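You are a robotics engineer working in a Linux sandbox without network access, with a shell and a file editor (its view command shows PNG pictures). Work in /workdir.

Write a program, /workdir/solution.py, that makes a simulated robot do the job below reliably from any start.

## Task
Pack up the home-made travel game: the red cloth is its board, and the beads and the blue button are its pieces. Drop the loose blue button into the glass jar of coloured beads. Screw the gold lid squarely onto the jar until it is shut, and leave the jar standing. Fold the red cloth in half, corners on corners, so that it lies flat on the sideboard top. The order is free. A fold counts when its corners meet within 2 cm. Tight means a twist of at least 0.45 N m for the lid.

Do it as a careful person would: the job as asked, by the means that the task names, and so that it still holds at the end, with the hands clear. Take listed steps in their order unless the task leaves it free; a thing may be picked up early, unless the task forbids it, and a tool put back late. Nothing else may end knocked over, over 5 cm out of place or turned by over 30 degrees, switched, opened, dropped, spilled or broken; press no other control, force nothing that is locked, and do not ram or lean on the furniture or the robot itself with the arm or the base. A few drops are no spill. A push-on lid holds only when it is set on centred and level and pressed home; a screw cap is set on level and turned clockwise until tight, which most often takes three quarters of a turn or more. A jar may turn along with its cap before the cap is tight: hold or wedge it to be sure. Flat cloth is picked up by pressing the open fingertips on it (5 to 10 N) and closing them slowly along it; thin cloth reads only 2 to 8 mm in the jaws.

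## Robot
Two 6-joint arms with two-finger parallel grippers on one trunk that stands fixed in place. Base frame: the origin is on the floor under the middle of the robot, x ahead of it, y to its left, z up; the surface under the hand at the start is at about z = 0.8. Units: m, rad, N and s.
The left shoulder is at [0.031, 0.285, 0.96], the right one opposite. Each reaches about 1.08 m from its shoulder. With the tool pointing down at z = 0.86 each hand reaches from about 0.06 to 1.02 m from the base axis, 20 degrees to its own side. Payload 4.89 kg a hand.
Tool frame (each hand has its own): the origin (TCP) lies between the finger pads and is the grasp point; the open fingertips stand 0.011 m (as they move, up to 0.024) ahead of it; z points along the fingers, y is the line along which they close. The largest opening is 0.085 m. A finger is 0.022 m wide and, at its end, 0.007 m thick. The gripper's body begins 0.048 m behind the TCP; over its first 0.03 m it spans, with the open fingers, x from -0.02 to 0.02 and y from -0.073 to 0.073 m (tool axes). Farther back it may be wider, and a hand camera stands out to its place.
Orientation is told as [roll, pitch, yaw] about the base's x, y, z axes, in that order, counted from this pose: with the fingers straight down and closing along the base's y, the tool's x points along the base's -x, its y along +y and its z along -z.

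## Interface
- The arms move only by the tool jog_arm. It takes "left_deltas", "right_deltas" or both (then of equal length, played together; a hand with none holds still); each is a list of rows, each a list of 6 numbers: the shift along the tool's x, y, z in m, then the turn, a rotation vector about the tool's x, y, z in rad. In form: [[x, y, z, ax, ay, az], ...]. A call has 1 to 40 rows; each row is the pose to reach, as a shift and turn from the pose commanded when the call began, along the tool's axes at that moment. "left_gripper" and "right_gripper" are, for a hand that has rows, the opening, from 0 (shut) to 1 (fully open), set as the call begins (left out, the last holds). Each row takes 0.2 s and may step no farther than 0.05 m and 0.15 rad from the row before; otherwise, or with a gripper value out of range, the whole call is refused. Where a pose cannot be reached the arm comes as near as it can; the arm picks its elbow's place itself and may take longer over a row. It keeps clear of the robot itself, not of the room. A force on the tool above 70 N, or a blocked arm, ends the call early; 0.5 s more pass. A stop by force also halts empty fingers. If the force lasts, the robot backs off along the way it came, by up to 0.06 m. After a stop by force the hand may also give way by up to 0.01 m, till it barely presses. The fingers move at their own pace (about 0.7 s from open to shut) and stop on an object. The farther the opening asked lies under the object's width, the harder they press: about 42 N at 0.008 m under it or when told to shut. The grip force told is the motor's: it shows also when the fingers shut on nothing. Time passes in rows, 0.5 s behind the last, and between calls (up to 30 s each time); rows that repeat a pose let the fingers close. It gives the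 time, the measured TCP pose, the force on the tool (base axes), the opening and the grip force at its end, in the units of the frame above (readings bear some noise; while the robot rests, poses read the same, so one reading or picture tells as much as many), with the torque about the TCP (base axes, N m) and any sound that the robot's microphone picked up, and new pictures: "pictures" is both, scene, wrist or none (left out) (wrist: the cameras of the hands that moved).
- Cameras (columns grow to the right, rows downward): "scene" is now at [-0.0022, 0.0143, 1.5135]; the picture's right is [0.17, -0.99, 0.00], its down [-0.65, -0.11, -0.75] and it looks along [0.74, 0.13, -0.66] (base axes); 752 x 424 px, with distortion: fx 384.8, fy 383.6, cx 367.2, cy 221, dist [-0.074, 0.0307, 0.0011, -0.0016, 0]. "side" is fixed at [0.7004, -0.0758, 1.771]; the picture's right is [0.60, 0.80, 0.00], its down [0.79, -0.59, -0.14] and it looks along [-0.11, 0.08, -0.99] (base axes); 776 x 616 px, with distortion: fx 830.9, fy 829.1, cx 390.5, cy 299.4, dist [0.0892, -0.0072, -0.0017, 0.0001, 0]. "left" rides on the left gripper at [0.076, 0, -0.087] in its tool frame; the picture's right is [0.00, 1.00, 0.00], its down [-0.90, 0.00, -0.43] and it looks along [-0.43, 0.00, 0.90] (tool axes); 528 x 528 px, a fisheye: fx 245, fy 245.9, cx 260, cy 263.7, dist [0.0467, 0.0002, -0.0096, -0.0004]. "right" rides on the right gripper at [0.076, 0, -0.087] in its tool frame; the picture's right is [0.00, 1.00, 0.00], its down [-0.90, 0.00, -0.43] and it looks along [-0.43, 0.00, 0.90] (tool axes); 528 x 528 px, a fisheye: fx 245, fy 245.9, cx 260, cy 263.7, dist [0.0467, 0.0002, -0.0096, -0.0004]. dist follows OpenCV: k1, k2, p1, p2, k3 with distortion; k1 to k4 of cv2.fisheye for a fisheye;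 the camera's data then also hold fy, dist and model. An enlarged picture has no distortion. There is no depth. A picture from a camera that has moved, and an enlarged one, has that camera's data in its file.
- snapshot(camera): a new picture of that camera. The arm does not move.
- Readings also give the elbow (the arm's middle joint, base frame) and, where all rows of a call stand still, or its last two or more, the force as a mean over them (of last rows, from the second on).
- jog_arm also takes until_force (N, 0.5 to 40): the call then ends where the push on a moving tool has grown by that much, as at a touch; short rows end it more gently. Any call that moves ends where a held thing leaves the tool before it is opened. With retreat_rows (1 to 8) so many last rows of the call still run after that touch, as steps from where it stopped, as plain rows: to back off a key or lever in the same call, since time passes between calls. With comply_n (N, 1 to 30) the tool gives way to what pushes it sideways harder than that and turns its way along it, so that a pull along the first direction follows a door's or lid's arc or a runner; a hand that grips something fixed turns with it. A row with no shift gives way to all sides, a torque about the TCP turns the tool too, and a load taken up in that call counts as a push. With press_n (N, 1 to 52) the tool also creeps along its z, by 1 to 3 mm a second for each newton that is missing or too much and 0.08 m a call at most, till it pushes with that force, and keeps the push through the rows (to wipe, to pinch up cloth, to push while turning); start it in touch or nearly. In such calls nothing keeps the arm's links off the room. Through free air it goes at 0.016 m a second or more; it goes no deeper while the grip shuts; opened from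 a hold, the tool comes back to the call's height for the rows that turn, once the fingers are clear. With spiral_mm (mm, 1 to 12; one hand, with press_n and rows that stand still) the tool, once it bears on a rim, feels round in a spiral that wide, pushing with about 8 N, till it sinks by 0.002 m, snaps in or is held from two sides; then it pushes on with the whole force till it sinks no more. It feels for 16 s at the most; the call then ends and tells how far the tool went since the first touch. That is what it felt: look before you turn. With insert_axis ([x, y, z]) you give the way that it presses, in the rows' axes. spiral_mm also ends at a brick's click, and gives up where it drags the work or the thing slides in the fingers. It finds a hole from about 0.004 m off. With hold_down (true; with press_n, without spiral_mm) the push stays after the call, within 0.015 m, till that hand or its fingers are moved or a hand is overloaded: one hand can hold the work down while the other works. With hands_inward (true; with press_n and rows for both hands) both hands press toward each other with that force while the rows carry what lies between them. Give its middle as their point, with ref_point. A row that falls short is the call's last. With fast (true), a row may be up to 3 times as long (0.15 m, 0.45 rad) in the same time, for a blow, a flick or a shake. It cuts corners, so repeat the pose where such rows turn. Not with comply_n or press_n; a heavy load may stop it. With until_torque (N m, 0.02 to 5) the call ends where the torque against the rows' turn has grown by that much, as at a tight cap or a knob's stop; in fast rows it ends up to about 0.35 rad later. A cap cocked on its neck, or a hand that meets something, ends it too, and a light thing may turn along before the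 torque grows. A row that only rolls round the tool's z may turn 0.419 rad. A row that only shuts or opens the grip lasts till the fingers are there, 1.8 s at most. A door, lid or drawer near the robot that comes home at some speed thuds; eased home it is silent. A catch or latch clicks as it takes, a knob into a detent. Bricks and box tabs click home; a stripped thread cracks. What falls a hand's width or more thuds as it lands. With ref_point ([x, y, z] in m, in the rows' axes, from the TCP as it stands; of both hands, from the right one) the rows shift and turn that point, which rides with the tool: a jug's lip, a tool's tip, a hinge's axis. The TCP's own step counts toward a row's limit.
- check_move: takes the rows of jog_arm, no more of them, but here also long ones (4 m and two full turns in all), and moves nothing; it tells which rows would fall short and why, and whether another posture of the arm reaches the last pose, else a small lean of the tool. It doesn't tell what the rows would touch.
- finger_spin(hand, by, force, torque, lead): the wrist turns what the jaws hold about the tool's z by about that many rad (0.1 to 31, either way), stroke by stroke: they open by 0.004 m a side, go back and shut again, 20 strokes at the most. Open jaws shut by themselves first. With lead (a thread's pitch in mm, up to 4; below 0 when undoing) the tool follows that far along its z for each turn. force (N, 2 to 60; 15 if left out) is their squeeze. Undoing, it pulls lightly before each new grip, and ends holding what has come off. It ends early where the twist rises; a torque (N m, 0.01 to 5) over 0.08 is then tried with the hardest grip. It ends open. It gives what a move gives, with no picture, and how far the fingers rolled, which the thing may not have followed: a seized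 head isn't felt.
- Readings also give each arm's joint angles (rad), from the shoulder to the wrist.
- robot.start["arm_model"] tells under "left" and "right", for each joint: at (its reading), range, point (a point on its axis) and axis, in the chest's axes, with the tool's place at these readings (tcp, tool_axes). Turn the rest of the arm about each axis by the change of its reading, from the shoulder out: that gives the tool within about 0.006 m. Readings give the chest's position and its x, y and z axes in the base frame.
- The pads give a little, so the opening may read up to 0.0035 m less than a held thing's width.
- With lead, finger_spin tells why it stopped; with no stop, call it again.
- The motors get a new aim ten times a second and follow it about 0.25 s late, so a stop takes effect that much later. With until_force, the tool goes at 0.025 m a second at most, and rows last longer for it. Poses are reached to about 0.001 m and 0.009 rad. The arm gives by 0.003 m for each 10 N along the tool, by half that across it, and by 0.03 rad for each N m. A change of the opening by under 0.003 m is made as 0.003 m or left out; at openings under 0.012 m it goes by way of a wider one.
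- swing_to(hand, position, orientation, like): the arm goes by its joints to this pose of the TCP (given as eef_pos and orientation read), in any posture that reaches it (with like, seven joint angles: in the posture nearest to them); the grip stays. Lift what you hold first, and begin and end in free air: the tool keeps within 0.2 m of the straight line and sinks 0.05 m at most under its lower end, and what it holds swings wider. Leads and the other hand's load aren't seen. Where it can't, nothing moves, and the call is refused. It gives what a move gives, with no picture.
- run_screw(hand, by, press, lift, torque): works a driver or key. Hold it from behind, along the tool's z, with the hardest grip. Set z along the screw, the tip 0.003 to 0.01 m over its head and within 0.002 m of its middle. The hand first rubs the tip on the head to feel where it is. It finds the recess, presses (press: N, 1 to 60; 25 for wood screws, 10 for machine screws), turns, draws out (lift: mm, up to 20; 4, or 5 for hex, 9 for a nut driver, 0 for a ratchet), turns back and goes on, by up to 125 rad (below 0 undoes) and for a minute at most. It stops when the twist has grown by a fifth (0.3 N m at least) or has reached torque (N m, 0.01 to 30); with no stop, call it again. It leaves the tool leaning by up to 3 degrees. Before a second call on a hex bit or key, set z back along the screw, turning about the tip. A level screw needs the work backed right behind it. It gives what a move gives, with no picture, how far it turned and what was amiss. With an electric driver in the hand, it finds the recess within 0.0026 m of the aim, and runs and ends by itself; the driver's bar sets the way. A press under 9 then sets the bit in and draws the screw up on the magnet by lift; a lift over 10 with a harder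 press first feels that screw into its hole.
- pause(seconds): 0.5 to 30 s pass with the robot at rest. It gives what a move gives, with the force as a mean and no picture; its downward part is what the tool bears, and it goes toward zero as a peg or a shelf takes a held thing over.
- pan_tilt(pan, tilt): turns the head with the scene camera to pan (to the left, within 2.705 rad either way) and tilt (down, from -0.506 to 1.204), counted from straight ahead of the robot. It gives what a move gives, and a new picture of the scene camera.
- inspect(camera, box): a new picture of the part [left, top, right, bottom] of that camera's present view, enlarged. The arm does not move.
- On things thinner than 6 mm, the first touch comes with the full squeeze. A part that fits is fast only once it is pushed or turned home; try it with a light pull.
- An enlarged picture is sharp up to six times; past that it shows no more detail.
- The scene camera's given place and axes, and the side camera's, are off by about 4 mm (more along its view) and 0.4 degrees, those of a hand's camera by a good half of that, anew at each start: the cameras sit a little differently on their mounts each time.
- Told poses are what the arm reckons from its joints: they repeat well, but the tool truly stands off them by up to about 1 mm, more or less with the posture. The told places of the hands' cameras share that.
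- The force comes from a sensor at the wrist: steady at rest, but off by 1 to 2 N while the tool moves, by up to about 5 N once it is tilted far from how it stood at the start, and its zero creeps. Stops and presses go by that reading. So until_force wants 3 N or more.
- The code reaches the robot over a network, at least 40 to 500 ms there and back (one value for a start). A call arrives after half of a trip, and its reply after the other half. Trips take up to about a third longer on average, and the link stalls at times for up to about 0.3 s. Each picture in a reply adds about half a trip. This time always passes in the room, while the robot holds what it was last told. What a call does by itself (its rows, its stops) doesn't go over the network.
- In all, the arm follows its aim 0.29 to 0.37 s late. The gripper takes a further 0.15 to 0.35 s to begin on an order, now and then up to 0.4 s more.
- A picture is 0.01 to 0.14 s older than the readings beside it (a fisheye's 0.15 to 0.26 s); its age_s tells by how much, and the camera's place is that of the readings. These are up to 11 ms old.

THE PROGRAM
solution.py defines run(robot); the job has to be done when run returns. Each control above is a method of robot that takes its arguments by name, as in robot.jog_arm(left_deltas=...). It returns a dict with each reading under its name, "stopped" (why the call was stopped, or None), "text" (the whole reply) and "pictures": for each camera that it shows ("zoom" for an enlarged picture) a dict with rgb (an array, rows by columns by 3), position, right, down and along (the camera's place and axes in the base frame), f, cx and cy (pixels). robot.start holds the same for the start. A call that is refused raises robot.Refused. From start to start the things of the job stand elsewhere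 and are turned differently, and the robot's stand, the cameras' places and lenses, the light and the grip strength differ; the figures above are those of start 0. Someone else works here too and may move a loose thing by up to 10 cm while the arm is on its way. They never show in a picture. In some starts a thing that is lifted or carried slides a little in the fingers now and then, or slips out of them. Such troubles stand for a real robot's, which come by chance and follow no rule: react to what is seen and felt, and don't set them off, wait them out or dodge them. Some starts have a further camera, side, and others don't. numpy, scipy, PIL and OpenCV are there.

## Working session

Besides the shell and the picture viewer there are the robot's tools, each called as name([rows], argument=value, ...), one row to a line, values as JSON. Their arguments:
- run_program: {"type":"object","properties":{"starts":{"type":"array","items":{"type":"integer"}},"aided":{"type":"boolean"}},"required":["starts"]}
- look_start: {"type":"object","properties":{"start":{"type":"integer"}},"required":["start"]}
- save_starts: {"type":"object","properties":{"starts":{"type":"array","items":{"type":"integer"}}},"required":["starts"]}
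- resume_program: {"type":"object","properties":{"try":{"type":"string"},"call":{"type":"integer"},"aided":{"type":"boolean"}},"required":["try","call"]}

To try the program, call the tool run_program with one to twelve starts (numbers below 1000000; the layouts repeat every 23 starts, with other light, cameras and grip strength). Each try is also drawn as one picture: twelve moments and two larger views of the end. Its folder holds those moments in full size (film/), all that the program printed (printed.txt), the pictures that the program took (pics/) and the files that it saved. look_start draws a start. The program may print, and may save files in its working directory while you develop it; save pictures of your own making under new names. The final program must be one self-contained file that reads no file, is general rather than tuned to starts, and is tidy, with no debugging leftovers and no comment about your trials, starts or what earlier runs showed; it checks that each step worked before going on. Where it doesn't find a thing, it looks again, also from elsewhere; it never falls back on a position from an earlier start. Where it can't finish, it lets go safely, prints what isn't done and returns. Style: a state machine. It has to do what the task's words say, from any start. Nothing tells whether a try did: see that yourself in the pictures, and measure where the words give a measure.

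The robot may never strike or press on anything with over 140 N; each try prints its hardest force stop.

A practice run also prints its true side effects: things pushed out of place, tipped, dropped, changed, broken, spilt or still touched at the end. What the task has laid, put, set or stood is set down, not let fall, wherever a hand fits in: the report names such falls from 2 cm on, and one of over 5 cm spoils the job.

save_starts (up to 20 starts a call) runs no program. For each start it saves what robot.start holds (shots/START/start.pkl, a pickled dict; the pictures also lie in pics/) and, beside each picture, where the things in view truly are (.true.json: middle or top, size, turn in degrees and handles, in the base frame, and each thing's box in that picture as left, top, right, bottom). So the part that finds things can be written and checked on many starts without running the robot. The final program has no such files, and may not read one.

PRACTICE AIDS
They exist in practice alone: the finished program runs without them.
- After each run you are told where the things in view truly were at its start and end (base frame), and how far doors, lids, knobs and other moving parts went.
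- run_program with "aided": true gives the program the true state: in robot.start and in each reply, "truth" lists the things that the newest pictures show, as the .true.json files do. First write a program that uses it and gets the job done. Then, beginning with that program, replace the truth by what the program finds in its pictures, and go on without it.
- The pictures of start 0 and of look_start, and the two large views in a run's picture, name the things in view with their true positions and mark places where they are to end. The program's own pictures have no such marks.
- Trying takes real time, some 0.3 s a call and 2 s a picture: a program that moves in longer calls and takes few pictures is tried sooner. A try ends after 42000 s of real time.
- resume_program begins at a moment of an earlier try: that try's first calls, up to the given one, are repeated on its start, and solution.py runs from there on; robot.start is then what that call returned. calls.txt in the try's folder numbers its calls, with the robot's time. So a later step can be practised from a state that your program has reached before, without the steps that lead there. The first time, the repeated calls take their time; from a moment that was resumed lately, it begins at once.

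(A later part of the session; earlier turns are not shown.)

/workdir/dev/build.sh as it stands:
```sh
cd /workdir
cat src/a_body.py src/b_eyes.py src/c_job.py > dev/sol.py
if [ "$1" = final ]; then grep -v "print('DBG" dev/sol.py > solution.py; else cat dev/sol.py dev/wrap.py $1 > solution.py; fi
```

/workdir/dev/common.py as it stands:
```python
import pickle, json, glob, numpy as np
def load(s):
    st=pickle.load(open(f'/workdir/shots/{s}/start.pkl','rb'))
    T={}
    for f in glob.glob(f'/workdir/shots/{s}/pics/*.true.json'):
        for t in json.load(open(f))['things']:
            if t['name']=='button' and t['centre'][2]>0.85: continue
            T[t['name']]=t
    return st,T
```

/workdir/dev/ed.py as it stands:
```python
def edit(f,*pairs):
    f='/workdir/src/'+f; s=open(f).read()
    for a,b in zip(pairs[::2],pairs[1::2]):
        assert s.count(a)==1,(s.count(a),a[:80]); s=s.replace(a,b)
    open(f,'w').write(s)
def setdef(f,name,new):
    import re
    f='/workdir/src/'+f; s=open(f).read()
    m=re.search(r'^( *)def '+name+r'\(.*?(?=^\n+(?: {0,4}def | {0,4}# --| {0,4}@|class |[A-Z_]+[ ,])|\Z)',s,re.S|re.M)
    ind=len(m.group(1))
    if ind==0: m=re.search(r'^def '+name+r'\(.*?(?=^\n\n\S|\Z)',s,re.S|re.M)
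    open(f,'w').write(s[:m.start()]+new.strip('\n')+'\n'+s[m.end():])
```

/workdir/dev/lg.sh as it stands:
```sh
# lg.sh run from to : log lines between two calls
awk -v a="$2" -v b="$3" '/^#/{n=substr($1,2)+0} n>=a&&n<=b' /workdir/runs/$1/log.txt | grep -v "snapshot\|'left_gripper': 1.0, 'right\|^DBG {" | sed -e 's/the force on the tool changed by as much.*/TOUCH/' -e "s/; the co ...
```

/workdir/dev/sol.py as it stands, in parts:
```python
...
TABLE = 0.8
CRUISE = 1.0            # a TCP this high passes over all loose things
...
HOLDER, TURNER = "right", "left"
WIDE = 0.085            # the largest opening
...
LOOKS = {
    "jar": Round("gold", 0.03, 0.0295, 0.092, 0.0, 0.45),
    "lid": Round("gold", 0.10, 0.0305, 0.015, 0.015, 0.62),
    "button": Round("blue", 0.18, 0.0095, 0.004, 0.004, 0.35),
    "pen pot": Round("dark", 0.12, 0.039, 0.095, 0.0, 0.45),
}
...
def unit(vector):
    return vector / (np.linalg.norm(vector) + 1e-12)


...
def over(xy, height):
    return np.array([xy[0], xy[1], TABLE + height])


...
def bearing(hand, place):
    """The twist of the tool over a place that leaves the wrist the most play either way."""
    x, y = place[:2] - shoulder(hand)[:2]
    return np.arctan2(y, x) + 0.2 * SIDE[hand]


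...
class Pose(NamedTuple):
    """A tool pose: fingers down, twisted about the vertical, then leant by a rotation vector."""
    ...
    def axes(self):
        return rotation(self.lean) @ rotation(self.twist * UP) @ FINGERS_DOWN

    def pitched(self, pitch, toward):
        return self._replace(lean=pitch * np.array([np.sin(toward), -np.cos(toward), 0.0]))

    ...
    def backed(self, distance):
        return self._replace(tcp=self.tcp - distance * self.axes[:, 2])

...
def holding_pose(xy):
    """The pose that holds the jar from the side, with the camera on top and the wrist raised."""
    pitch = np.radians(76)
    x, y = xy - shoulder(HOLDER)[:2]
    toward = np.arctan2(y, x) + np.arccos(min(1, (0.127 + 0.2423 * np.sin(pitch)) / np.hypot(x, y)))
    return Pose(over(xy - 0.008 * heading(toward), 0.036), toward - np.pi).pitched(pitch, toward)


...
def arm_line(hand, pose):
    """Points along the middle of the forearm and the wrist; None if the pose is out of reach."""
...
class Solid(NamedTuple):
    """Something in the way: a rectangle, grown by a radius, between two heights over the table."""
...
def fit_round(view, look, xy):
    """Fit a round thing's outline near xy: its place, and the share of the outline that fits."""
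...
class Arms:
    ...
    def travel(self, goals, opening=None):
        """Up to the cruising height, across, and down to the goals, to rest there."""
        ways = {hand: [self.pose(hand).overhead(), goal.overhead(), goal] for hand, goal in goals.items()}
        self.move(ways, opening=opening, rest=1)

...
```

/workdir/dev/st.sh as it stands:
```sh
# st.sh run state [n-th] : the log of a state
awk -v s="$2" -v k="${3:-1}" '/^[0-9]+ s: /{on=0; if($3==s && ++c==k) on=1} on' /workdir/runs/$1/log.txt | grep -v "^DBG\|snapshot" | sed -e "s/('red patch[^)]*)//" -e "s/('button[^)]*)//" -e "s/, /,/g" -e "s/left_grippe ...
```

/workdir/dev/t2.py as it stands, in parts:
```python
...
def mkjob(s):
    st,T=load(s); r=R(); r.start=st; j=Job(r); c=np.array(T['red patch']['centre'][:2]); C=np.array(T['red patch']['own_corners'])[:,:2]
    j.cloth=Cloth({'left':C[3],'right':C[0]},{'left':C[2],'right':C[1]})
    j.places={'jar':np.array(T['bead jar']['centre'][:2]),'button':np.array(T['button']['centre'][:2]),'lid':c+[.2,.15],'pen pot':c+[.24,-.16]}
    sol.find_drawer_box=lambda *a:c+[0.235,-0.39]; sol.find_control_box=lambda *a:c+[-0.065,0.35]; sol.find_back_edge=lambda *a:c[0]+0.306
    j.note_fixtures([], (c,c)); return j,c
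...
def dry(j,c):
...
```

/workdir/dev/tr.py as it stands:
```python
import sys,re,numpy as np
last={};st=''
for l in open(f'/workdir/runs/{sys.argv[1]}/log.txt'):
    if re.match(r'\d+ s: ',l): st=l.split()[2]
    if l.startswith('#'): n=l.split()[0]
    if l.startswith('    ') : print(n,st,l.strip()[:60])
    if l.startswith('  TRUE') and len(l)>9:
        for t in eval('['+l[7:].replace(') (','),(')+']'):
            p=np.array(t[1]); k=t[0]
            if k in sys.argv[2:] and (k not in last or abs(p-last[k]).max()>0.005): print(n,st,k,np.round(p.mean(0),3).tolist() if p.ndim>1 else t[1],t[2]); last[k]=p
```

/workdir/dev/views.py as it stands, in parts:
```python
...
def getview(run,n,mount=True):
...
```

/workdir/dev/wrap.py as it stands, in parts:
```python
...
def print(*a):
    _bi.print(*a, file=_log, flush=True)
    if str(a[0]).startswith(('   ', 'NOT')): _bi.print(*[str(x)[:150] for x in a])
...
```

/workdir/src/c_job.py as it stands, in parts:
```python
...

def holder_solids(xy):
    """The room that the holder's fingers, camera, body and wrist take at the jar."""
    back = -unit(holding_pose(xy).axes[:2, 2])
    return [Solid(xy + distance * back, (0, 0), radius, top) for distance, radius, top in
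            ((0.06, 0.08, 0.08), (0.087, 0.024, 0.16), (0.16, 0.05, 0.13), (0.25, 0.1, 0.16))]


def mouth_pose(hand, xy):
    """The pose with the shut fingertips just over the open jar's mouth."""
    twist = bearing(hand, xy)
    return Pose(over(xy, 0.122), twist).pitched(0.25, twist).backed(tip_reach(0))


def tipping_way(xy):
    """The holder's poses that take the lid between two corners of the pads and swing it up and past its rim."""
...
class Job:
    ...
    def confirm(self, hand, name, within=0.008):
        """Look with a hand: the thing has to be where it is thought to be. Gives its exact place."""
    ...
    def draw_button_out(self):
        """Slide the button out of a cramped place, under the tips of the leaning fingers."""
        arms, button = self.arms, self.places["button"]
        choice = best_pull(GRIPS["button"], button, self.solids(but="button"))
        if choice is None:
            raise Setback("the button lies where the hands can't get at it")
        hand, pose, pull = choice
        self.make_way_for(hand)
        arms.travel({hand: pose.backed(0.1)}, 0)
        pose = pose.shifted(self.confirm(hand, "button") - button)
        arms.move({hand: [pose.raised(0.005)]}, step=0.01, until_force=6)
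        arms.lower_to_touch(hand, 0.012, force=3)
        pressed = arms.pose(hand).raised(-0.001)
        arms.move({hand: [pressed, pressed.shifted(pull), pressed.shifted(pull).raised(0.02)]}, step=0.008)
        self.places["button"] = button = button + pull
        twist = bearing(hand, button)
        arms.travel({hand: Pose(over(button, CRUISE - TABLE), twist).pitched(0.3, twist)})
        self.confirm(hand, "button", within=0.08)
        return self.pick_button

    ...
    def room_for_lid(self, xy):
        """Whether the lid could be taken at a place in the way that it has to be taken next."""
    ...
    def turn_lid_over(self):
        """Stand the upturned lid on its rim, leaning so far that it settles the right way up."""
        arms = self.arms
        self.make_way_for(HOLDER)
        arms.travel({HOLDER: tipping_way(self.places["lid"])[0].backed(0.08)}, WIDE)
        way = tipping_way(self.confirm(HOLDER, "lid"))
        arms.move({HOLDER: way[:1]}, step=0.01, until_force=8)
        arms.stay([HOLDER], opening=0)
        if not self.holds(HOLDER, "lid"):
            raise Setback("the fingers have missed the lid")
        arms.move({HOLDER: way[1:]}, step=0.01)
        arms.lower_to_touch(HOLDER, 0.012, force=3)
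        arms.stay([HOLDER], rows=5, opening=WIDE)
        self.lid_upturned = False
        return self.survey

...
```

run_program(starts=[2,4,7,11], aided=true)

```text
start 2: the program ran to its end; ended at 551 s after 244 calls; force stops 0; side effects: none; picture: runs/037_start2/film.png
truly, at the start (base frame, m): button middle [0.667, -0.219, 0.802], turned 22.0 degrees; bead jar middle [0.841, -0.058, 0.854], turned 164.0 degrees; red patch middle [0.62, -0.07, 0.8], its own corners [[0.489, -0.146, 0.8], [0.739, -0.164, 0.8], [0.751, 0.006, 0.8], [0.501, 0.023, 0.8]], 100% lying open; sideboard top top [0.67, 0.1, 0.8], turned -90.0 degrees; press dial middle [0.461, 0.24, 0.85], turned to 0.0 degrees (shut 0.0, open 270.0); press power key middle [0.468, 0.305, 0.832], slid to -0.0 (shut 0.0, open 0.002); press platen middle [0.637, 0.52, 1.048], turned to 55.0 degrees (shut 0.0, open 55.0); heart pattern middle [0.535, -0.43, 0.8], its own corners [[0.425, -0.285, 0.8], [0.435, -0.582, 0.8], [0.645, -0.575, 0.8], [0.635, -0.278, 0.8]], 100% lying open; heat press middle [0.623, 0.435, 0.867], turned -90.0 degrees
truly, at the end (base frame, m): 
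truly, parts that move: press dial turns from 0 (shut) to 270 (open) degrees: 0 at the start, 0 to 0 on the way, 0 at the end; press power key slides from 0 (shut) to 2 (open) mm: -0 at the start, -0 to -0 on the way, -0 at the end; press platen turns from 0 (shut) to 55 (open) degrees: 55 at the start, 55 to 55 on the way, 55 at the end; small buttons drawer slides from 0 (shut) to 90 (open) mm: 0 at the start, 0 to 0 on the way, 0 at the end; small stones drawer slides from 0 (shut) to 90 (open) mm: 0 at the start, 0 to 0 on the way, 0 at the end; small thread drawer slides from 0 (shut) to 90 (open) mm: 0 at the start, 0 to 0 on the way, 0 at the end; small spares drawer slides from 0 (shut) to 90 (open) mm: 0 at the start, 0 to 0 on the way, 0 at the end; top sideboard drawer slides from 0 (shut) to 408 (open) mm: 0 at the start, 0 to 0 on the way, 0 at the end
    FAULT ('seat_lid', 0.85) [0.6143 0.1004 0.9455]
    a move was stopped: injected
    the lid seems to be upside down
    the lid is not to be seen where it was
    the lid is not to be seen where it was
    the lid is not to be seen where it was
    the lid is not to be seen where it was
NOT done: the lid is screwed shut

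start 4: the program ran to its end; ended at 327 s after 172 calls; force stops 0; side effects: bead jar/cap on the floor; picture: runs/037_start4/film.png
truly, at the start (base frame, m): button middle [0.78, -0.158, 0.802], turned 133.0 degrees; bead jar middle [0.837, 0.034, 0.854], turned 29.0 degrees; red patch middle [0.62, -0.02, 0.8], its own corners [[0.489, -0.096, 0.8], [0.739, -0.114, 0.8], [0.751, 0.056, 0.8], [0.501, 0.074, 0.8]], 100% lying open; sideboard top top [0.67, 0.15, 0.8], turned -90.0 degrees; press dial middle [0.461, 0.29, 0.85], turned to 0.0 degrees (shut 0.0, open 270.0); press power key middle [0.468, 0.355, 0.832], slid to -0.0 (shut 0.0, open 0.002); press platen middle [0.637, 0.57, 1.048], turned to 55.0 degrees (shut 0.0, open 55.0)
truly, at the end (base frame, m): button middle [0.836, 0.03, 0.833], turned 140.0 degrees; bead jar middle [0.836, 0.033, 0.854], turned 30.0 degrees; red patch middle [0.561, -0.019, 0.802], its own corners [[0.5, -0.101, 0.8], [0.497, -0.096, 0.802], [0.514, 0.067, 0.802], [0.511, 0.069, 0.8]], 49% lying open; sideboard top top [0.67, 0.15, 0.8], turned -90.0 degrees; press dial middle [0.461, 0.29, 0.85], turned to 0.0 degrees (shut 0.0, open 270.0); press power key middle [0.468, 0.355, 0.832], slid to -0.0 (shut 0.0, open 0.002); heart pattern middle [0.535, -0.38, 0.8], its own corners [[0.425, -0.235, 0.8], [0.435, -0.532, 0.8], [0.645, -0.525, 0.8], [0.635, -0.228, 0.8]], 100% lying open; heat press middle [0.622, 0.485, 0.867], turned -90.0 degrees; press platen middle [0.637, 0.57, 1.048], turned to 55.0 degrees (shut 0.0, open 55.0)
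truly, parts that move: press dial turns from 0 (shut) to 270 (open) degrees: 0 at the start, 0 to 0 on the way, 0 at the end; press power key slides from 0 (shut) to 2 (open) mm: -0 at the start, -0 to -0 on the way, -0 at the end; press platen turns from 0 (shut) to 55 (open) degrees: 55 at the start, 55 to 55 on the way, 55 at the end; small buttons drawer slides from 0 (shut) to 90 (open) mm: 0 at the start, 0 to 0 on the way, 0 at the end; small stones drawer slides from 0 (shut) to 90 (open) mm: 0 at the start, 0 to 0 on the way, 0 at the end; small thread drawer slides from 0 (shut) to 90 (open) mm: 0 at the start, 0 to 0 on the way, 0 at the end; small spares drawer slides from 0 (shut) to 90 (open) mm: 0 at the start, 0 to 0 on the way, 0 at the end; top sideboard drawer slides from 0 (shut) to 408 (open) mm: 0 at the start, 0 to 0 on the way, 0 at the end
    FAULT ('seat_lid', 0.9) [0.6079 0.1567 0.9473]
    a move was stopped: injected
    the lid has not been found
    the lid has not been found
    the lid has not been found
    the lid has not been found
    the lid has not been found
NOT done: the lid is screwed shut

start 7: the program ran to its end; ended at 817 s after 368 calls; force stops 0; side effects: none; picture: runs/037_start7/film.png
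truly, at the start (base frame, m): button middle [0.498, -0.149, 0.802], turned -51.0 degrees; bead jar middle [0.813, 0.068, 0.854], turned -14.0 degrees; red patch middle [0.62, 0.03, 0.8], its own corners [[0.489, -0.046, 0.8], [0.739, -0.064, 0.8], [0.751, 0.106, 0.8], [0.501, 0.123, 0.8]], 100% lying open; sideboard top top [0.67, 0.2, 0.8], turned -90.0 degrees; press platen middle [0.637, 0.62, 1.048], turned to 55.0 degrees (shut 0.0, open 55.0); heart pattern middle [0.535, -0.33, 0.8], its own corners [[0.425, -0.185, 0.8], [0.435, -0.482, 0.8], [0.645, -0.475, 0.8], [0.635, -0.178, 0.8]], 100% lying open; press dial middle [0.461, 0.34, 0.85], turned to 0.0 degrees (shut 0.0, open 270.0); press power key middle [0.468, 0.405, 0.832], slid to -0.0 (shut 0.0, open 0.002); heat press middle [0.623, 0.535, 0.867], turned -90.0 degrees; thread spool middle [0.82, -0.391, 0.892], turned -90.0 degrees; small buttons drawer middle [0.851, -0.309, 0.885], slid to 0.0 (shut 0.0, open 0.09)
truly, at the end (base frame, m): button middle [0.826, 0.073, 0.833], turned 35.0 degrees; bead jar middle [0.814, 0.067, 0.854], turned -7.0 degrees; red patch middle [0.563, 0.031, 0.802], its own corners [[0.501, -0.05, 0.8], [0.495, -0.045, 0.81], [0.525, 0.119, 0.806], [0.514, 0.119, 0.8]], 50% lying open; sideboard top top [0.67, 0.2, 0.8], turned -90.0 degrees; press dial middle [0.461, 0.34, 0.85], turned to 0.0 degrees (shut 0.0, open 270.0); press power key middle [0.468, 0.405, 0.832], slid to -0.0 (shut 0.0, open 0.002); heart pattern middle [0.535, -0.33, 0.8], its own corners [[0.425, -0.185, 0.8], [0.435, -0.482, 0.8], [0.645, -0.475, 0.8], [0.635, -0.178, 0.8]], 100% lying open; lid middle [0.554, -0.111, 0.807], turned 73.0 degrees; heat press middle [0.623, 0.535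, 0.867], turned -90.0 degrees
truly, parts that move: press platen turns from 0 (shut) to 55 (open) degrees: 55 at the start, 55 to 55 on the way, 55 at the end; press dial turns from 0 (shut) to 270 (open) degrees: 0 at the start, 0 to 0 on the way, 0 at the end; press power key slides from 0 (shut) to 2 (open) mm: -0 at the start, -0 to -0 on the way, -0 at the end; small buttons drawer slides from 0 (shut) to 90 (open) mm: 0 at the start, 0 to 0 on the way, 0 at the end; small stones drawer slides from 0 (shut) to 90 (open) mm: 0 at the start, 0 to 0 on the way, 0 at the end; small thread drawer slides from 0 (shut) to 90 (open) mm: 0 at the start, 0 to 0 on the way, 0 at the end; small spares drawer slides from 0 (shut) to 90 (open) mm: 0 at the start, 0 to 0 on the way, 0 at the end; top sideboard drawer slides from 0 (shut) to 408 (open) mm: 0 at the start, 0 to 0 on the way, 0 at the end
    a move was stopped: stopped in row 5 (left hand): the held thing left the tool; the commanded pose is now the measured one
    FAULT ('drop_button', 0.8) [0.5666 0.1328 0.9497]
    a move was stopped: injected
    FAULT ('seat_lid', 0.65) [0.6817 0.2186 0.9472]
    a move was stopped: injected
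    the lid seems to be upside down
    the left hand fell short of its goal
    the left hand fell short of its goal
    the left hand fell short of its goal
    the left hand fell short of its goal
NOT done: the lid is screwed shut

start 11: the program ran to its end; ended at 384 s after 183 calls; force stops 0; side effects: none; picture: runs/037_start11/film.png
truly, at the start (base frame, m): button middle [0.525, -0.204, 0.802], turned -48.0 degrees; bead jar middle [0.781, -0.219, 0.854], turned 68.0 degrees; red patch middle [0.67, -0.02, 0.8], its own corners [[0.539, -0.096, 0.8], [0.789, -0.114, 0.8], [0.801, 0.056, 0.8], [0.551, 0.073, 0.8]], 100% lying open; sideboard top top [0.72, 0.15, 0.8], turned -90.0 degrees; press dial middle [0.511, 0.29, 0.85], turned to 0.0 degrees (shut 0.0, open 270.0); press power key middle [0.518, 0.355, 0.832], slid to -0.0 (shut 0.0, open 0.002); heart pattern middle [0.585, -0.38, 0.8], its own corners [[0.475, -0.235, 0.8], [0.485, -0.532, 0.8], [0.695, -0.525, 0.8], [0.685, -0.228, 0.8]], 100% lying open
truly, at the end (base frame, m): button middle [0.763, -0.223, 0.834], turned -70.0 degrees; bead jar middle [0.78, -0.22, 0.854], turned 71.0 degrees; red patch middle [0.609, -0.016, 0.802], its own corners [[0.548, -0.097, 0.8], [0.555, -0.097, 0.805], [0.565, 0.069, 0.811], [0.559, 0.072, 0.8]], 49% lying open; sideboard top top [0.72, 0.15, 0.8], turned -90.0 degrees; press dial middle [0.511, 0.29, 0.85], turned to 0.0 degrees (shut 0.0, open 270.0); press power key middle [0.518, 0.355, 0.832], slid to -0.0 (shut 0.0, open 0.002); heart pattern middle [0.585, -0.38, 0.8], its own corners [[0.475, -0.235, 0.8], [0.485, -0.532, 0.8], [0.695, -0.525, 0.8], [0.685, -0.228, 0.8]], 100% lying open; heat press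 middle [0.673, 0.485, 0.867], turned -90.0 degrees
truly, parts that move: press dial turns from 0 (shut) to 270 (open) degrees: 0 at the start, 0 to 0 on the way, 0 at the end; press power key slides from 0 (shut) to 2 (open) mm: -0 at the start, -0 to -0 on the way, -0 at the end; small buttons drawer slides from 0 (shut) to 90 (open) mm: 0 at the start, 0 to 0 on the way, 0 at the end; small stones drawer slides from 0 (shut) to 90 (open) mm: 0 at the start, 0 to 0 on the way, 0 at the end; small thread drawer slides from 0 (shut) to 90 (open) mm: 0 at the start, 0 to 0 on the way, 0 at the end; small spares drawer slides from 0 (shut) to 90 (open) mm: 0 at the start, 0 to 0 on the way, 0 at the end; top sideboard drawer slides from 0 (shut) to 408 (open) mm: 0 at the start, 0 to 0 on the way, 0 at the end; press platen turns from 0 (shut) to 55 (open) degrees: 55 at the start, 55 to 55 on the way, 55 at the end
    FAULT ('drop_button', 0.95) [0.6528 0.159  0.9598]
    a move was stopped: injected
    FAULT ('seat_lid', 0.97) [0.6366 0.1527 0.9468]
    a move was stopped: injected
    the lid has not been found
    the lid has not been found
    the lid has not been found
    the lid has not been found
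    the lid has not been found
NOT done: the lid is screwed shut
```

```bash
cd /workdir; for r in runs/037_*; do echo $r $(grep -o "('lid', [^)]*)" $r/log.txt | tail -1) $(grep "DBG lid" $r/log.txt); python3 dev/tr.py ${r#runs/} lid; done
```

```text
runs/037_start11 ('lid', [0.87, 0.13, 0.808], 0)
#2 survey lid [0.87, 0.13, 0.807] 0
#33 drop_button FAULT ('drop_button', 0.95) [0.6528 0.159  0.9598]
#35 drop_button a move was stopped: injected
#68 seat_lid FAULT ('seat_lid', 0.97) [0.6366 0.1527 0.9468]
#70 seat_lid a move was stopped: injected
#86 bring_lid the lid has not been found
#98 bring_lid the lid has not been found
#110 bring_lid the lid has not been found
#122 bring_lid the lid has not been found
#134 bring_lid the lid has not been found
runs/037_start2 ('lid', [0.71, 0.063, 0.807], 180) DBG lid -0.0078 0.0013 0.01 DBG lid -0.0078 0.0022 0.0102
#2 survey lid [0.82, 0.08, 0.807] 0
#56 seat_lid FAULT ('seat_lid', 0.85) [0.6143 0.1004 0.9455]
#58 seat_lid a move was stopped: injected
#64 survey lid [0.564, -0.197, 0.807] 180
#102 seat_lid lid [0.711, 0.063, 0.808] 180
#107 seat_lid lid [0.588, 0.102, 0.916] 180
#109 seat_lid lid [0.587, 0.096, 0.916] 180
#110 seat_lid the lid seems to be upside down
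#116 recover lid [0.71, 0.063, 0.807] 180
#146 turn_lid_over the lid is not to be seen where it was
#162 turn_lid_over the lid is not to be seen where it was
#178 turn_lid_over the lid is not to be seen where it was
#194 turn_lid_over the lid is not to be seen where it was
runs/037_start4 ('lid', [0.82, 0.13, 0.808], 0)
#2 survey lid [0.82, 0.13, 0.807] 0
#57 seat_lid FAULT ('seat_lid', 0.9) [0.6079 0.1567 0.9473]
#59 seat_lid a move was stopped: injected
#75 bring_lid the lid has not been found
#87 bring_lid the lid has not been found
#99 bring_lid the lid has not been found
#111 bring_lid the lid has not been found
#123 bring_lid the lid has not been found
runs/037_start7 ('lid', [0.554, -0.111, 0.807], 0) DBG lid -0.006 -0.0014 0.0076 DBG lid -0.006 -0.0011 0.0077
#2 survey lid [0.82, 0.18, 0.807] 0
#20 bring_jar a move was stopped: stopped in row 5 (left hand): the held t
#56 drop_button FAULT ('drop_button', 0.8) [0.5666 0.1328 0.9497]
#58 drop_button a move was stopped: injected
#112 seat_lid FAULT ('seat_lid', 0.65) [0.6817 0.2186 0.9472]
#114 seat_lid a move was stopped: injected
#158 seat_lid lid [0.729, 0.2, 0.808] 180
#163 seat_lid lid [0.592, 0.202, 0.916] 180
#165 seat_lid lid [0.591, 0.197, 0.916] 180
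#166 seat_lid the lid seems to be upside down
#200 bring_lid lid [0.595, -0.113, 0.807] 180
#210 survey lid [0.605, -0.139, 0.807] 0
#232 bring_lid lid [0.554, -0.111, 0.807] 0
#241 pick_lid the left hand fell short of its goal
#266 pick_lid the left hand fell short of its goal
#291 pick_lid the left hand fell short of its goal
#316 pick_lid the left hand fell short of its goal
```

```bash
cd /workdir; cat dev/pic.py | head -30; ls runs/037_start11/film | tail -4; cd dev; python3 - <<'E'
from views import *
ims=[getview('037_start2',146).picture['rgb'],getview('037_start11',76).picture['rgb'],getview('037_start11',85).picture['rgb']]
cv2.imwrite('m.png',np.hstack(ims)[...,::-1])
v=getview('037_start2',146); print(fit_round(v,LOOKS['lid'],np.array([0.71,0.063])))
E
sh st.sh 037_start7 pick_lid 3
```

```text
"""pic.py run call... -> paths of the pictures taken by snapshot calls"""
import sys,glob,re
def paths(run):
    fs=sorted(f for f in glob.glob(run+'/pics/*.png') if not f.split('/')[-1].startswith('000_'))
    fs.sort(key=lambda f:int(f.split('/')[-1].split('_')[0]))
    ns=[int(l.split()[0][1:]) for l in open(run+'/log.txt') if re.match(r'#\d+ (snapshot|pan_tilt|inspect)',l)]
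    return dict(zip(ns,fs[-len(ns):]))
if __name__=='__main__':
    p=paths(sys.argv[1]); print(*[p[int(n)] for n in sys.argv[2:]])
08_219s.png
09_287s.png
10_344s.png
11_384s.png
(array([0.71 , 0.063]), np.float64(0.0))
541 s: pick_lid
#241 545.1 l n20 g: 1.0 p[0.5552,-0.105,0.9989] o[0.007,0.002,-0.061] F[0.0,0.3,0.2] T0.0 w0.0848 g0.0 
  EX [left hand out of reach,approached as far as the arm can: row 17 (row 17: the arm would meet the other arm; short by 0.006 m and 0.035 rad)]
    the left hand fell short of its goal
```

View /workdir/dev/m.png

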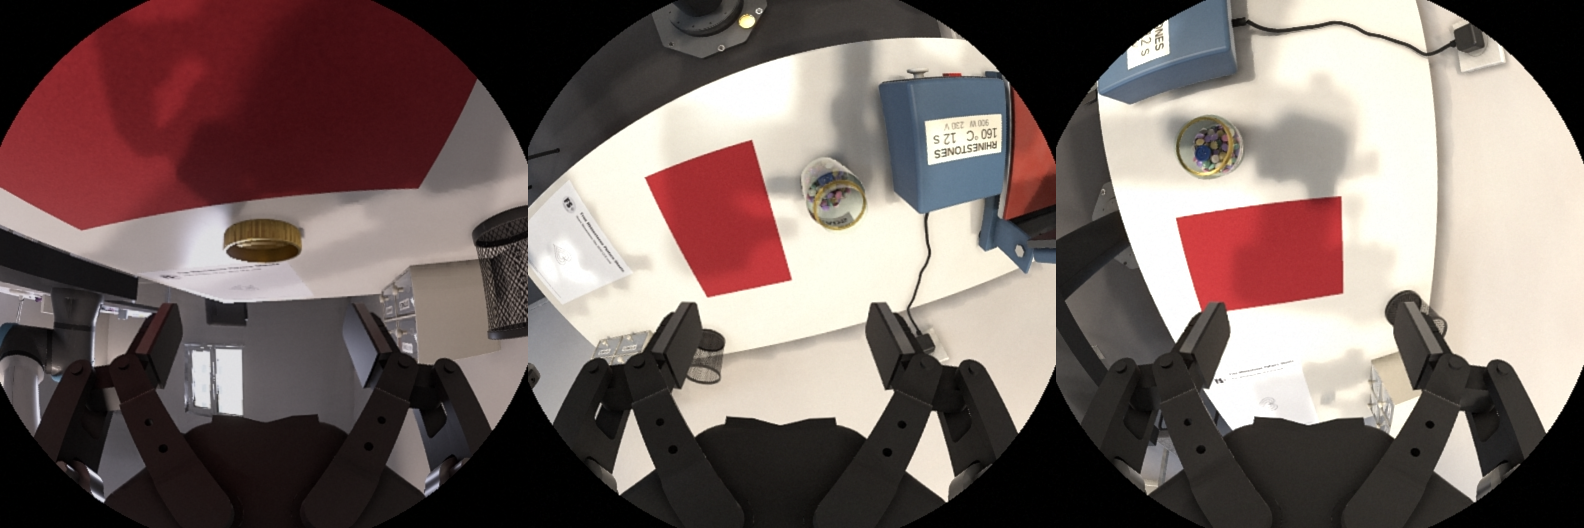

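View /workdir/runs/037_start11/film.png

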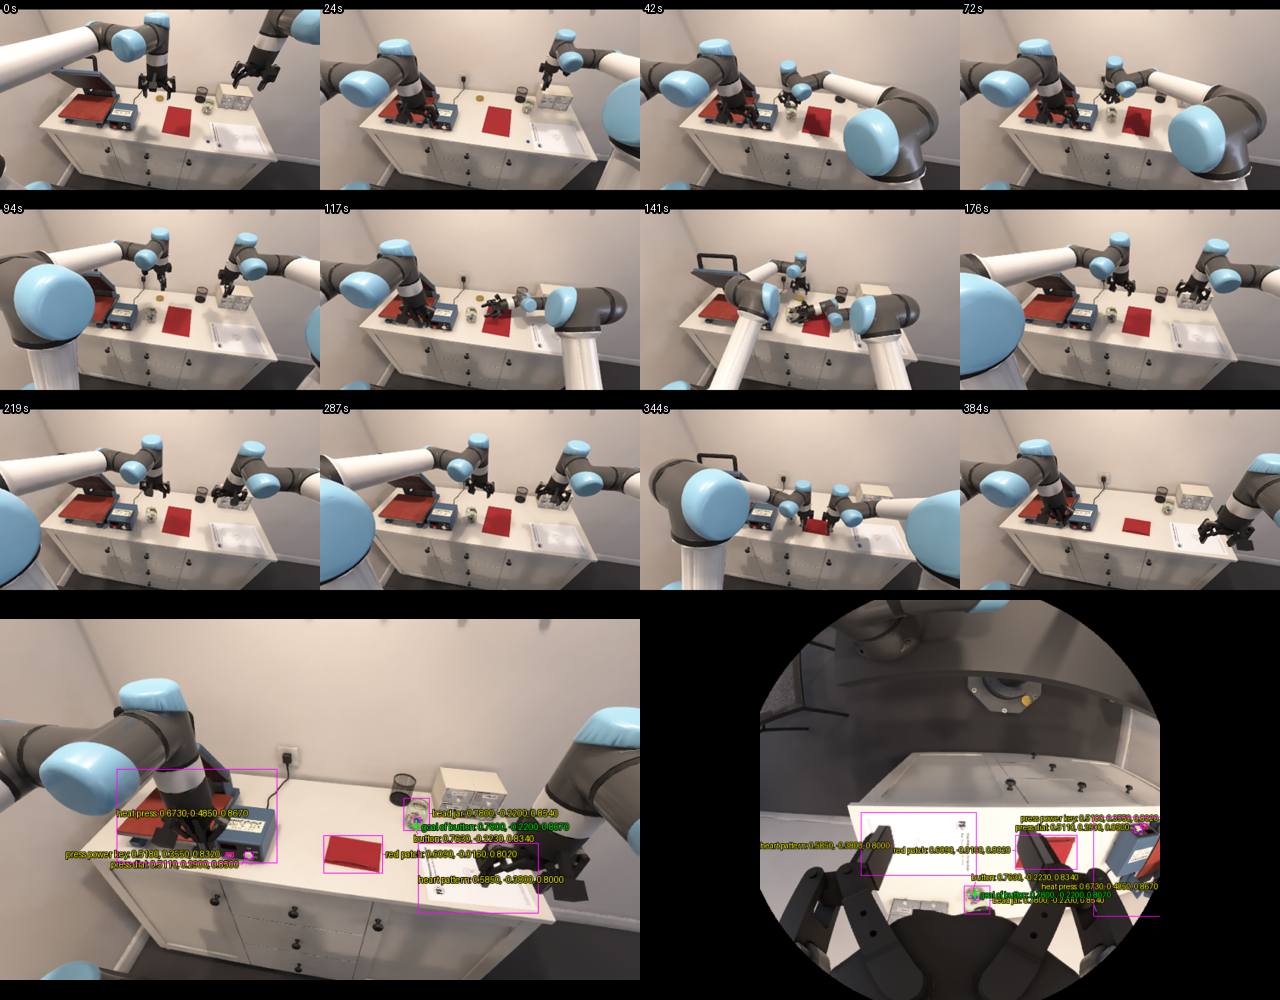

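```bash
cd /workdir; sh dev/lg.sh 037_start11 66 76; grep -i "thud\|sound" runs/037_start11/log.txt | head; cat dev/t2.py; cat dev/mkres.py
```

```text
#66 145.8 l n1 g: 0.0 p[0.8715,0.13,0.8218] o[-0.004,-0.005,-0.143] F[0.3,-0.9,0.5] T-0.01 w0.0605 g22.7 
146 s: seat_lid
  TRUE (button,[0.622,0.15,0.835],10) (bead jar,[0.638,0.152,0.854],0)  (lid,[0.87,0.13,0.808],0)
#68 156.0 l n32  p[0.6366,0.1527,0.9468] o[0.002,-0.003,1.97] F[0.6,-0.3,0.6] T0.01 w0.0605 g22.6 
    FAULT (seat_lid,0.97) [0.6366 0.1527 0.9468]
#69 157.4 l n2 g: 0.876 p[0.6366,0.1526,0.9469] o[0.0,-0.003,1.97] F[0.8,-0.2,0.7] T0.0 w0.0749 g0.0 
#70 159.2 l n1 g: 0.0 p[0.6362,0.1531,0.9465] o[-0.005,-0.003,1.973] F[0.4,-0.1,0.7] T-0.01 w0.0 g19.0 
    a move was stopped: injected
159 s: recover
#71 160.7 l n3  p[0.6365,0.1531,1.0005] o[0.0,-0.004,1.971] F[0.5,-0.2,-0.3] T-0.03 w0.0 g18.6 
  EX [heard: thud]
#72 165.1 l n18  p[0.3301,0.2798,1.0987] o[0.002,-0.002,0.0] F[0.4,-0.2,0.5] T-0.03 w0.0 g18.5 
#73 166.5 r n1 g: 1.0 p[0.64,0.1468,0.8357] o[0.003,1.325,-1.239] F[0.9,-2.1,1.3] T0.06 w0.0851 g0.1 
#74 169.6 r n11  p[0.6638,0.0722,1.0007] o[0.005,1.325,-1.248] F[1.1,-1.8,1.1] T0.11 w0.0851 g0.0 
170 s: survey
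  TRUE (button,[0.622,0.15,0.835],11) (bead jar,[0.638,0.152,0.854],0) 
  EX ['heard: thud']
  EX ['heard: thud']
import pickle,time,sys
import sol
from sol import *
from common import load
np.set_printoptions(precision=3,suppress=True,linewidth=200)
class R: pass
class Stop(Exception): pass
def mkjob(s):
    st,T=load(s); r=R(); r.start=st; j=Job(r); c=np.array(T['red patch']['centre'][:2]); C=np.array(T['red patch']['own_corners'])[:,:2]
    j.cloth=Cloth({'left':C[3],'right':C[0]},{'left':C[2],'right':C[1]})
    j.places={'jar':np.array(T['bead jar']['centre'][:2]),'button':np.array(T['button']['centre'][:2]),'lid':c+[.2,.15],'pen pot':c+[.24,-.16]}
    sol.find_drawer_box=lambda *a:c+[0.235,-0.39]; sol.find_control_box=lambda *a:c+[-0.065,0.35]; sol.find_back_edge=lambda *a:c[0]+0.306
    j.note_fixtures([], (c,c)); return j,c
def fmt(j,name,ch,places):
    if ch is None: return 'NONE'
    g=GRIPS[name]; cl=room(ch[0],[p for xy in places for p in way_in(grip_pose(g,xy,*ch[1:]))],hand_outline(g.opening),j.solids(but=name))
    return f"{ch[0][0]} t{ch[1]:.1f} p{ch[2]} c{cl*1e3:.0f}"
def drag(j):
    ch=best_pull(GRIPS['button'],j.places['button'],j.solids(but='button'))
    if ch is None: return 'NODRAG'
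    h,p,pull=ch; return f"DRAG {h[0]} t{p.twist:.1f} l{p.lean[:2]} {pull} c{1e3*room(h,way_in(p),hand_outline(0),j.solids(but='button')):.0f}"
def dry(j,c):
    out=[]
    def pick(name,ch):
        out.append(name[:3]+' '+fmt(j,name,ch,[j.places[name]]))
        if ch is None: raise Setback('nogrip')
        j.load=Load(ch[0],name,grip_pose(GRIPS[name],j.places[name],*ch[1:]),j.places.pop(name))
    def carry(goal):
        hand,name,gr,xy=j.load; g=GRIPS[name]
        o=np.vstack([hand_outline(np.mean(g.widths)),(standing_outline(g,xy)-gr.tcp)@gr.axes])
        w=low_way(hand,gr,goal,gr.tcp[2]+CARRYING,o,j.solids())
        out.append('NOWAY' if w is None else f"h{1e3*max(p.tcp[2]-gr.tcp[2] for p in w):.0f}")
    def put(xy):
        carry(j.load.pose.shifted(xy-j.load.xy).raised(CARRYING)); out.append(f'->{xy-c} |'); j.places[j.load.name]=xy; j.load=None
    j.pick,j.put=pick,put
    try:
        j.goal=JAR_OUT; j.bring_jar(); jar=j.places['jar']
        if j.pick_button()==j.draw_button_out: out.append(drag(j)); 
        else: tw=bearing(j.load.hand,jar); carry(Pose(over(jar+0.02*heading(tw),.147),tw).pitched(.25,tw).backed(.0238))
        j.places.pop('button',None); out.append('|')
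        j.bring_lid(); j.jar_held=True; j.pick_lid(); carry(turning_pose(jar,LID_SEATED+.028)); j.jar_held=False
        out.append('| f%.0f'%(1e3*min(room(h,fold_way(j.cloth,h)+[fold_way(j.cloth,h)[6].raised(.08)],hand_outline(PINCH),j.solids()) for h in SIDE)))
        cl=j.cloth; j.cloth=Cloth(cl.near,{h:(cl.near[h]+cl.far[h])/2 for h in SIDE}); j.done.add(FOLDED); j.return_jar(); out[-1]='d%.0f'%(1e3*np.linalg.norm(j.places['jar']-j.jar_home))
    except Setback as e: out.append('FAIL '+str(e))
    return ' '.join(out)
def one(s):
    t=time.time(); return f'{s} '+dry(*mkjob(s)).replace('->[-0.028  0.172]','')+' %.0fs'%(time.time()-t)
if __name__=='__main__':
    from multiprocessing import Pool
    for l in Pool(4).imap(one,range(23)): print(l)
# mkres.py "overrides" run:call ... : a program that goes on from saved states (picked by the robot's time)
import sys, pickle, re
S={}
for a in sys.argv[2:]:
    r,c=a.split(':')
    t=[float(m.group(2)) for m in re.finditer(r'^#(\d+) ([\d.]+) ',open(f'/workdir/runs/{r}/log.txt').read(),re.M) if int(m.group(1))<=int(c)][-1]
    S[t]=open(f'/workdir/runs/{r}/state{c}.pkl','rb').read()
print(f'''

STATES={S!r}
{sys.argv[1]}
def run(robot):
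    job = Job(_Spy(robot))
    s = _pk.loads(STATES[min(STATES, key=lambda t: abs(t - robot.start['t']))])
    job.arms.mounts = s.pop('mounts'); s['cloth'] = Cloth(*s['cloth'])
    s['fixtures'] = {{a: [Solid(*x) for x in b] for a, b in s['fixtures'].items()}}
    vars(job).update(s)
    if 'ONLY' in globals(): job.done.add(JAR_BACK)
    job.find_board = job.choose
    job.run()
''')
```

```bash
cd /workdir/dev; python3 - <<'E'
from ed import *
setdef('c_job.py','holder_solids','''def holder_solids(xy):
    """The room that the holder's fingers, camera, body, wrist and forearm take at the jar."""
    pose = holding_pose(xy)
    back, arm = -unit(pose.axes[:2, 2]), arm_line(HOLDER, pose)
    solids = [Solid(xy + distance * back, (0, 0), radius, top) for distance, radius, top in
              ((0.06, 0.08, 0.08), (0.087, 0.024, 0.16), (0.16, 0.05, 0.13), (0.25, 0.1, 0.16))]
    if arm is not None:
        solids += [Solid(point[:2], (0, 0), 0.08, point[2] - TABLE + 0.08) for point in arm[1::2]]
    return solids
''')
edit('c_job.py','''        arms.travel({HOLDER: tipping_way(self.places["lid"])[0].backed(0.08)}, WIDE)
        way = tipping_way(self.confirm(HOLDER, "lid"))
''','''        arms.travel({HOLDER: looking_pose(HOLDER, self.places["lid"])}, WIDE)
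        way = tipping_way(self.confirm(HOLDER, "lid"))
        arms.travel({HOLDER: way[0].backed(0.08)})
''','''        self.places["button"] = button = button + pull
        twist = bearing(hand, button)
        arms.travel({hand: Pose(over(button, CRUISE - TABLE), twist).pitched(0.3, twist)})
''','''        self.places["button"] = button + pull
        arms.travel({hand: looking_pose(hand, button + pull)})
''','''def mouth_pose(hand, xy):''','''def looking_pose(hand, xy):
    twist = bearing(hand, xy)
    return Pose(over(xy, CRUISE - TABLE), twist).pitched(0.3, twist)


def mouth_pose(hand, xy):''')
E
sh build.sh; OMP_NUM_THREADS=1 python3 t2.py | cut -c1-200; python3 - <<'E'
from t2 import *
j,c=mkjob(7); j.places['jar']=c+[-0.028,0.172]; j.places.pop('button')
for x in np.arange(0.28,-0.12,-0.04):
    print(f'{x:5.2f}',''.join('#' if j.room_for_lid(c+[x,y]) else '.' for y in np.arange(0.3,-0.31,-0.04)))
E
ls ../runs/037_start2/*.pkl ../runs/037_start7/*.pkl
```

```text
0 jar l t-0.3 p0.2 c88 h25  | but r t0.1 p0.0 c53 h145 | lid l t-0.2 p0.0 c36 h127 | f43 jar l t-0.3 p0.2 c33 h25 d0 12s
1 jar r t0.2 p0.35 c53 h25  | but r t-0.3 p0.0 c12 h145 | lid l t-0.1 p0.0 c40 h127 | f43 jar r t0.2 p0.35 c52 h25 d0 11s
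2 jar r t0.2 p0.2 c73 h25  | but r t0.1 p0.0 c98 h145 | lid l t-0.2 p0.0 c16 h127 | f43 jar r t0.2 p0.2 c51 h25 d0 13s
3 jar r t0.3 p0.2 c43 h25  | DRAG r t-0.5 l[-0.384 -0.702] [-0.063  0.035] c18 | lid l t-0.1 p0.0 c48 h127 | f43 jar r t0.3 p0.2 c51 h25 d0 12s
4 jar l t-0.3 p0.2 c83 h25  | but r t0.1 p0.0 c12 h145 | lid l t-0.2 p0.0 c36 h127 | f43 jar l t-0.3 p0.2 c34 h25 d0 12s
5 jar l t0.2 p0.5 c31 h25  | but r t0.1 p0.0 c38 h145 | lid l t-0.1 p0.15 c46 h25 ->[0.153 0.169] | lid l t-0.1 p0.0 c29 h127 | f43 jar l t0.2 p0.35 c52 h25 d10 12s
6 jar r t0.2 p0.2 c33 h25  | but r t0.1 p0.0 c166 h145 | lid l t-0.2 p0.0 c16 h127 | f43 jar r t0.2 p0.2 c51 h25 d0 13s
7 jar l t-0.2 p0.2 c91 h25  | but r t0.4 p0.0 c255 h145 | lid l t-0.1 p0.0 c48 h127 | f43 jar l t-0.2 p0.2 c48 h25 d0 11s
8 jar r t0.3 p0.2 c82 h25  | DRAG r t-0.5 l[-0.288 -0.527] [-0.063  0.035] c18 | lid l t-0.2 p0.0 c16 h127 | f43 jar r t0.3 p0.2 c51 h25 d0 13s
9 jar l t-0.3 p0.2 c97 h25  | but r t-0.1 p0.0 c15 h145 | lid l t-0.1 p0.0 c40 h127 | f43 jar l t-0.3 p0.2 c36 h25 d0 12s
10 jar r t0.2 p0.2 c36 h25  | but r t0.0 p0.0 c12 h145 | lid l t0.6 p0.3 c62 h25 ->[0.132 0.171] | lid l t-0.2 p0.0 c22 h127 | f43 jar r t0.2 p0.2 c51 h25 d0 12s
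11 jar r t0.1 p0.2 c56 h25  | but r t0.2 p0.0 c272 h145 | lid l t-0.1 p0.0 c40 h127 | f43 jar r t0.1 p0.2 c50 h25 d0 12s
12 jar r t0.2 p0.2 c54 h25  | DRAG r t0.0 l[ 0.  -0.6] [-0.032 -0.   ] c21 | lid l t-0.2 p0.0 c16 h127 | f43 jar r t0.2 p0.2 c50 h25 d0 11s
13 jar r t-0.6 p0.2 c23 h25  | but r t-0.2 p0.0 c36 h145 | lid l t-0.1 p0.0 c40 h127 | f43 jar r t-0.6 p0.2 c52 h25 d0 12s
14 jar l t-0.3 p0.2 c86 h25  | but r t0.0 p0.0 c52 h145 | lid l t-0.1 p0.0 c49 h127 | f43 jar l t-0.3 p0.2 c48 h25 d0 12s
15 jar l t-0.3 p0.2 c94 h25  | DRAG r t0.0 l[ 0.  -0.8] [-0.032 -0.   ] c14 | lid l t-0.1 p0.0 c40 h127 | f43 jar l t-0.3 p0.2 c36 h25 d0 10s
16 jar l t-0.3 p0.2 c101 h25  | but r t-0.2 p0.0 c33 h145 | lid l t-0.1 p0.0 c40 h127 | f43 jar l t-0.3 p0.2 c35 h25 d0 11s
17 jar r t0.3 p0.2 c43 h25  | DRAG r t-2.1 l[-0.148 -0.581] [-0.063  0.035] c7 | lid l t-0.2 p0.0 c36 h127 | f43 jar r t0.3 p0.2 c50 h25 d0 13s
18 jar l t-0.2 p0.2 c20 h25  | but r t0.0 p0.0 c23 h145 | lid l t-0.2 p0.0 c36 h127 | f43 jar l t-0.2 p0.2 c37 h25 d0 12s
19 jar r t0.3 p0.2 c68 h25  | but r t0.3 p0.0 c247 h145 | lid l t-0.2 p0.0 c36 h127 | f43 jar r t0.3 p0.2 c51 h25 d0 11s
20 jar r t0.3 p0.2 c77 h25  | but r t0.2 p0.0 c155 h145 | lid l t-0.1 p0.0 c40 h127 | f43 jar r t0.3 p0.2 c51 h25 d0 9s
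21 jar l t-0.2 p0.35 c45 h25  | but r t0.1 p0.0 c52 h145 | lid l t-0.1 p0.0 c49 h127 | f43 jar l t-0.2 p0.35 c47 h25 d0 8s
22 jar l t-0.3 p0.2 c84 h25  | but r t-0.0 p0.0 c22 h145 | lid l t-0.1 p0.0 c48 h127 | f43 jar l t-0.3 p0.2 c46 h25 d0 8s
 0.28 ................
 0.24 ...###..........
 0.20 ...####.........
 0.16 ...##...........
 0.12 ...##...........
 0.08 ................
 0.04 ................
 0.00 ................
-0.04 ................
-0.08 ................
../runs/037_start2/state12.pkl
../runs/037_start2/state132.pkl
../runs/037_start2/state159.pkl
../runs/037_start2/state175.pkl
../runs/037_start2/state191.pkl
../runs/037_start2/state207.pkl
../runs/037_start2/state230.pkl
../runs/037_start2/state24.pkl
../runs/037_start2/state242.pkl
../runs/037_start2/state40.pkl
../runs/037_start2/state74.pkl
../runs/037_start7/state12.pkl
../runs/037_start7/state130.pkl
../runs/037_start7/state188.pkl
../runs/037_start7/state220.pkl
../runs/037_start7/state256.pkl
../runs/037_start7/state281.pkl
../runs/037_start7/state306.pkl
../runs/037_start7/state331.pkl
../runs/037_start7/state34.pkl
../runs/037_start7/state354.pkl
../runs/037_start7/state366.pkl
../runs/037_start7/state46.pkl
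../runs/037_start7/state71.pkl
../runs/037_start7/state96.pkl
```

```bash
cd /workdir/dev; python3 - <<'E'
from ed import *
edit('c_job.py','Solid(point[:2], (0, 0), 0.08, point[2] - TABLE + 0.08)','Solid(point[:2], (0, 0), 0.06, point[2] - TABLE + 0.06)')
E
sh build.sh; python3 - <<'E'
from t2 import *
for s in (7,2,10):
  j,c=mkjob(s); j.places['jar']=c+[-0.028,0.172]; j.places.pop('button'); print(s,j.room_for_lid(c+[-0.066,-0.141]), dry(*mkjob(s))[60:140])
  for x in np.arange(0.28,-0.12,-0.04):
    print(f'{x:5.2f}',''.join('#' if j.room_for_lid(c+[x,y]) else '.' for y in np.arange(0.3,-0.31,-0.04)))
E
python3 mkres.py "ONLY=1" 037_start2:132 037_start7:220 > /tmp/x.py; sh build.sh /tmp/x.py; sed -n '130,134p' ../runs/037_start2/calls.txt | cut -c1-100
```

```text
7 False  c255 h145 | lid l t-0.1 p0.0 c48 h127 | f43 jar l t-0.2 p0.2 c48 h25 d0
 0.28 ................
 0.24 ...###..........
 0.20 ...####.........
 0.16 ...##...........
 0.12 ...##...........
 0.08 ................
 0.04 ................
 0.00 ................
-0.04 ................
-0.08 ................
2 False c98 h145 | lid l t-0.2 p0.0 c16 h127 | f43 jar r t0.2 p0.2 c51 h25 d0
 0.28 ................
 0.24 ................
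 0.20 ....##..........
 0.16 ....#...........
 0.12 ...##...........
 0.08 ...#............
 0.04 ................
 0.00 ................
-0.04 ................
-0.08 ................
10 False c12 h145 | lid l t0.6 p0.3 c62 h25 ->[0.132 0.171] | lid l t-0.2 p0.0 c22 h127 |
 0.28 ................
 0.24 ................
 0.20 ................
 0.16 ................
 0.12 ...##...........
 0.08 ...#............
 0.04 ................
 0.00 ................
-0.04 ................
-0.08 ................
130 312.2 s jog_arm
131 312.4 s snapshot
132 312.6 s snapshot
133 319.5 s jog_arm
134 323.2 s jog_arm
```

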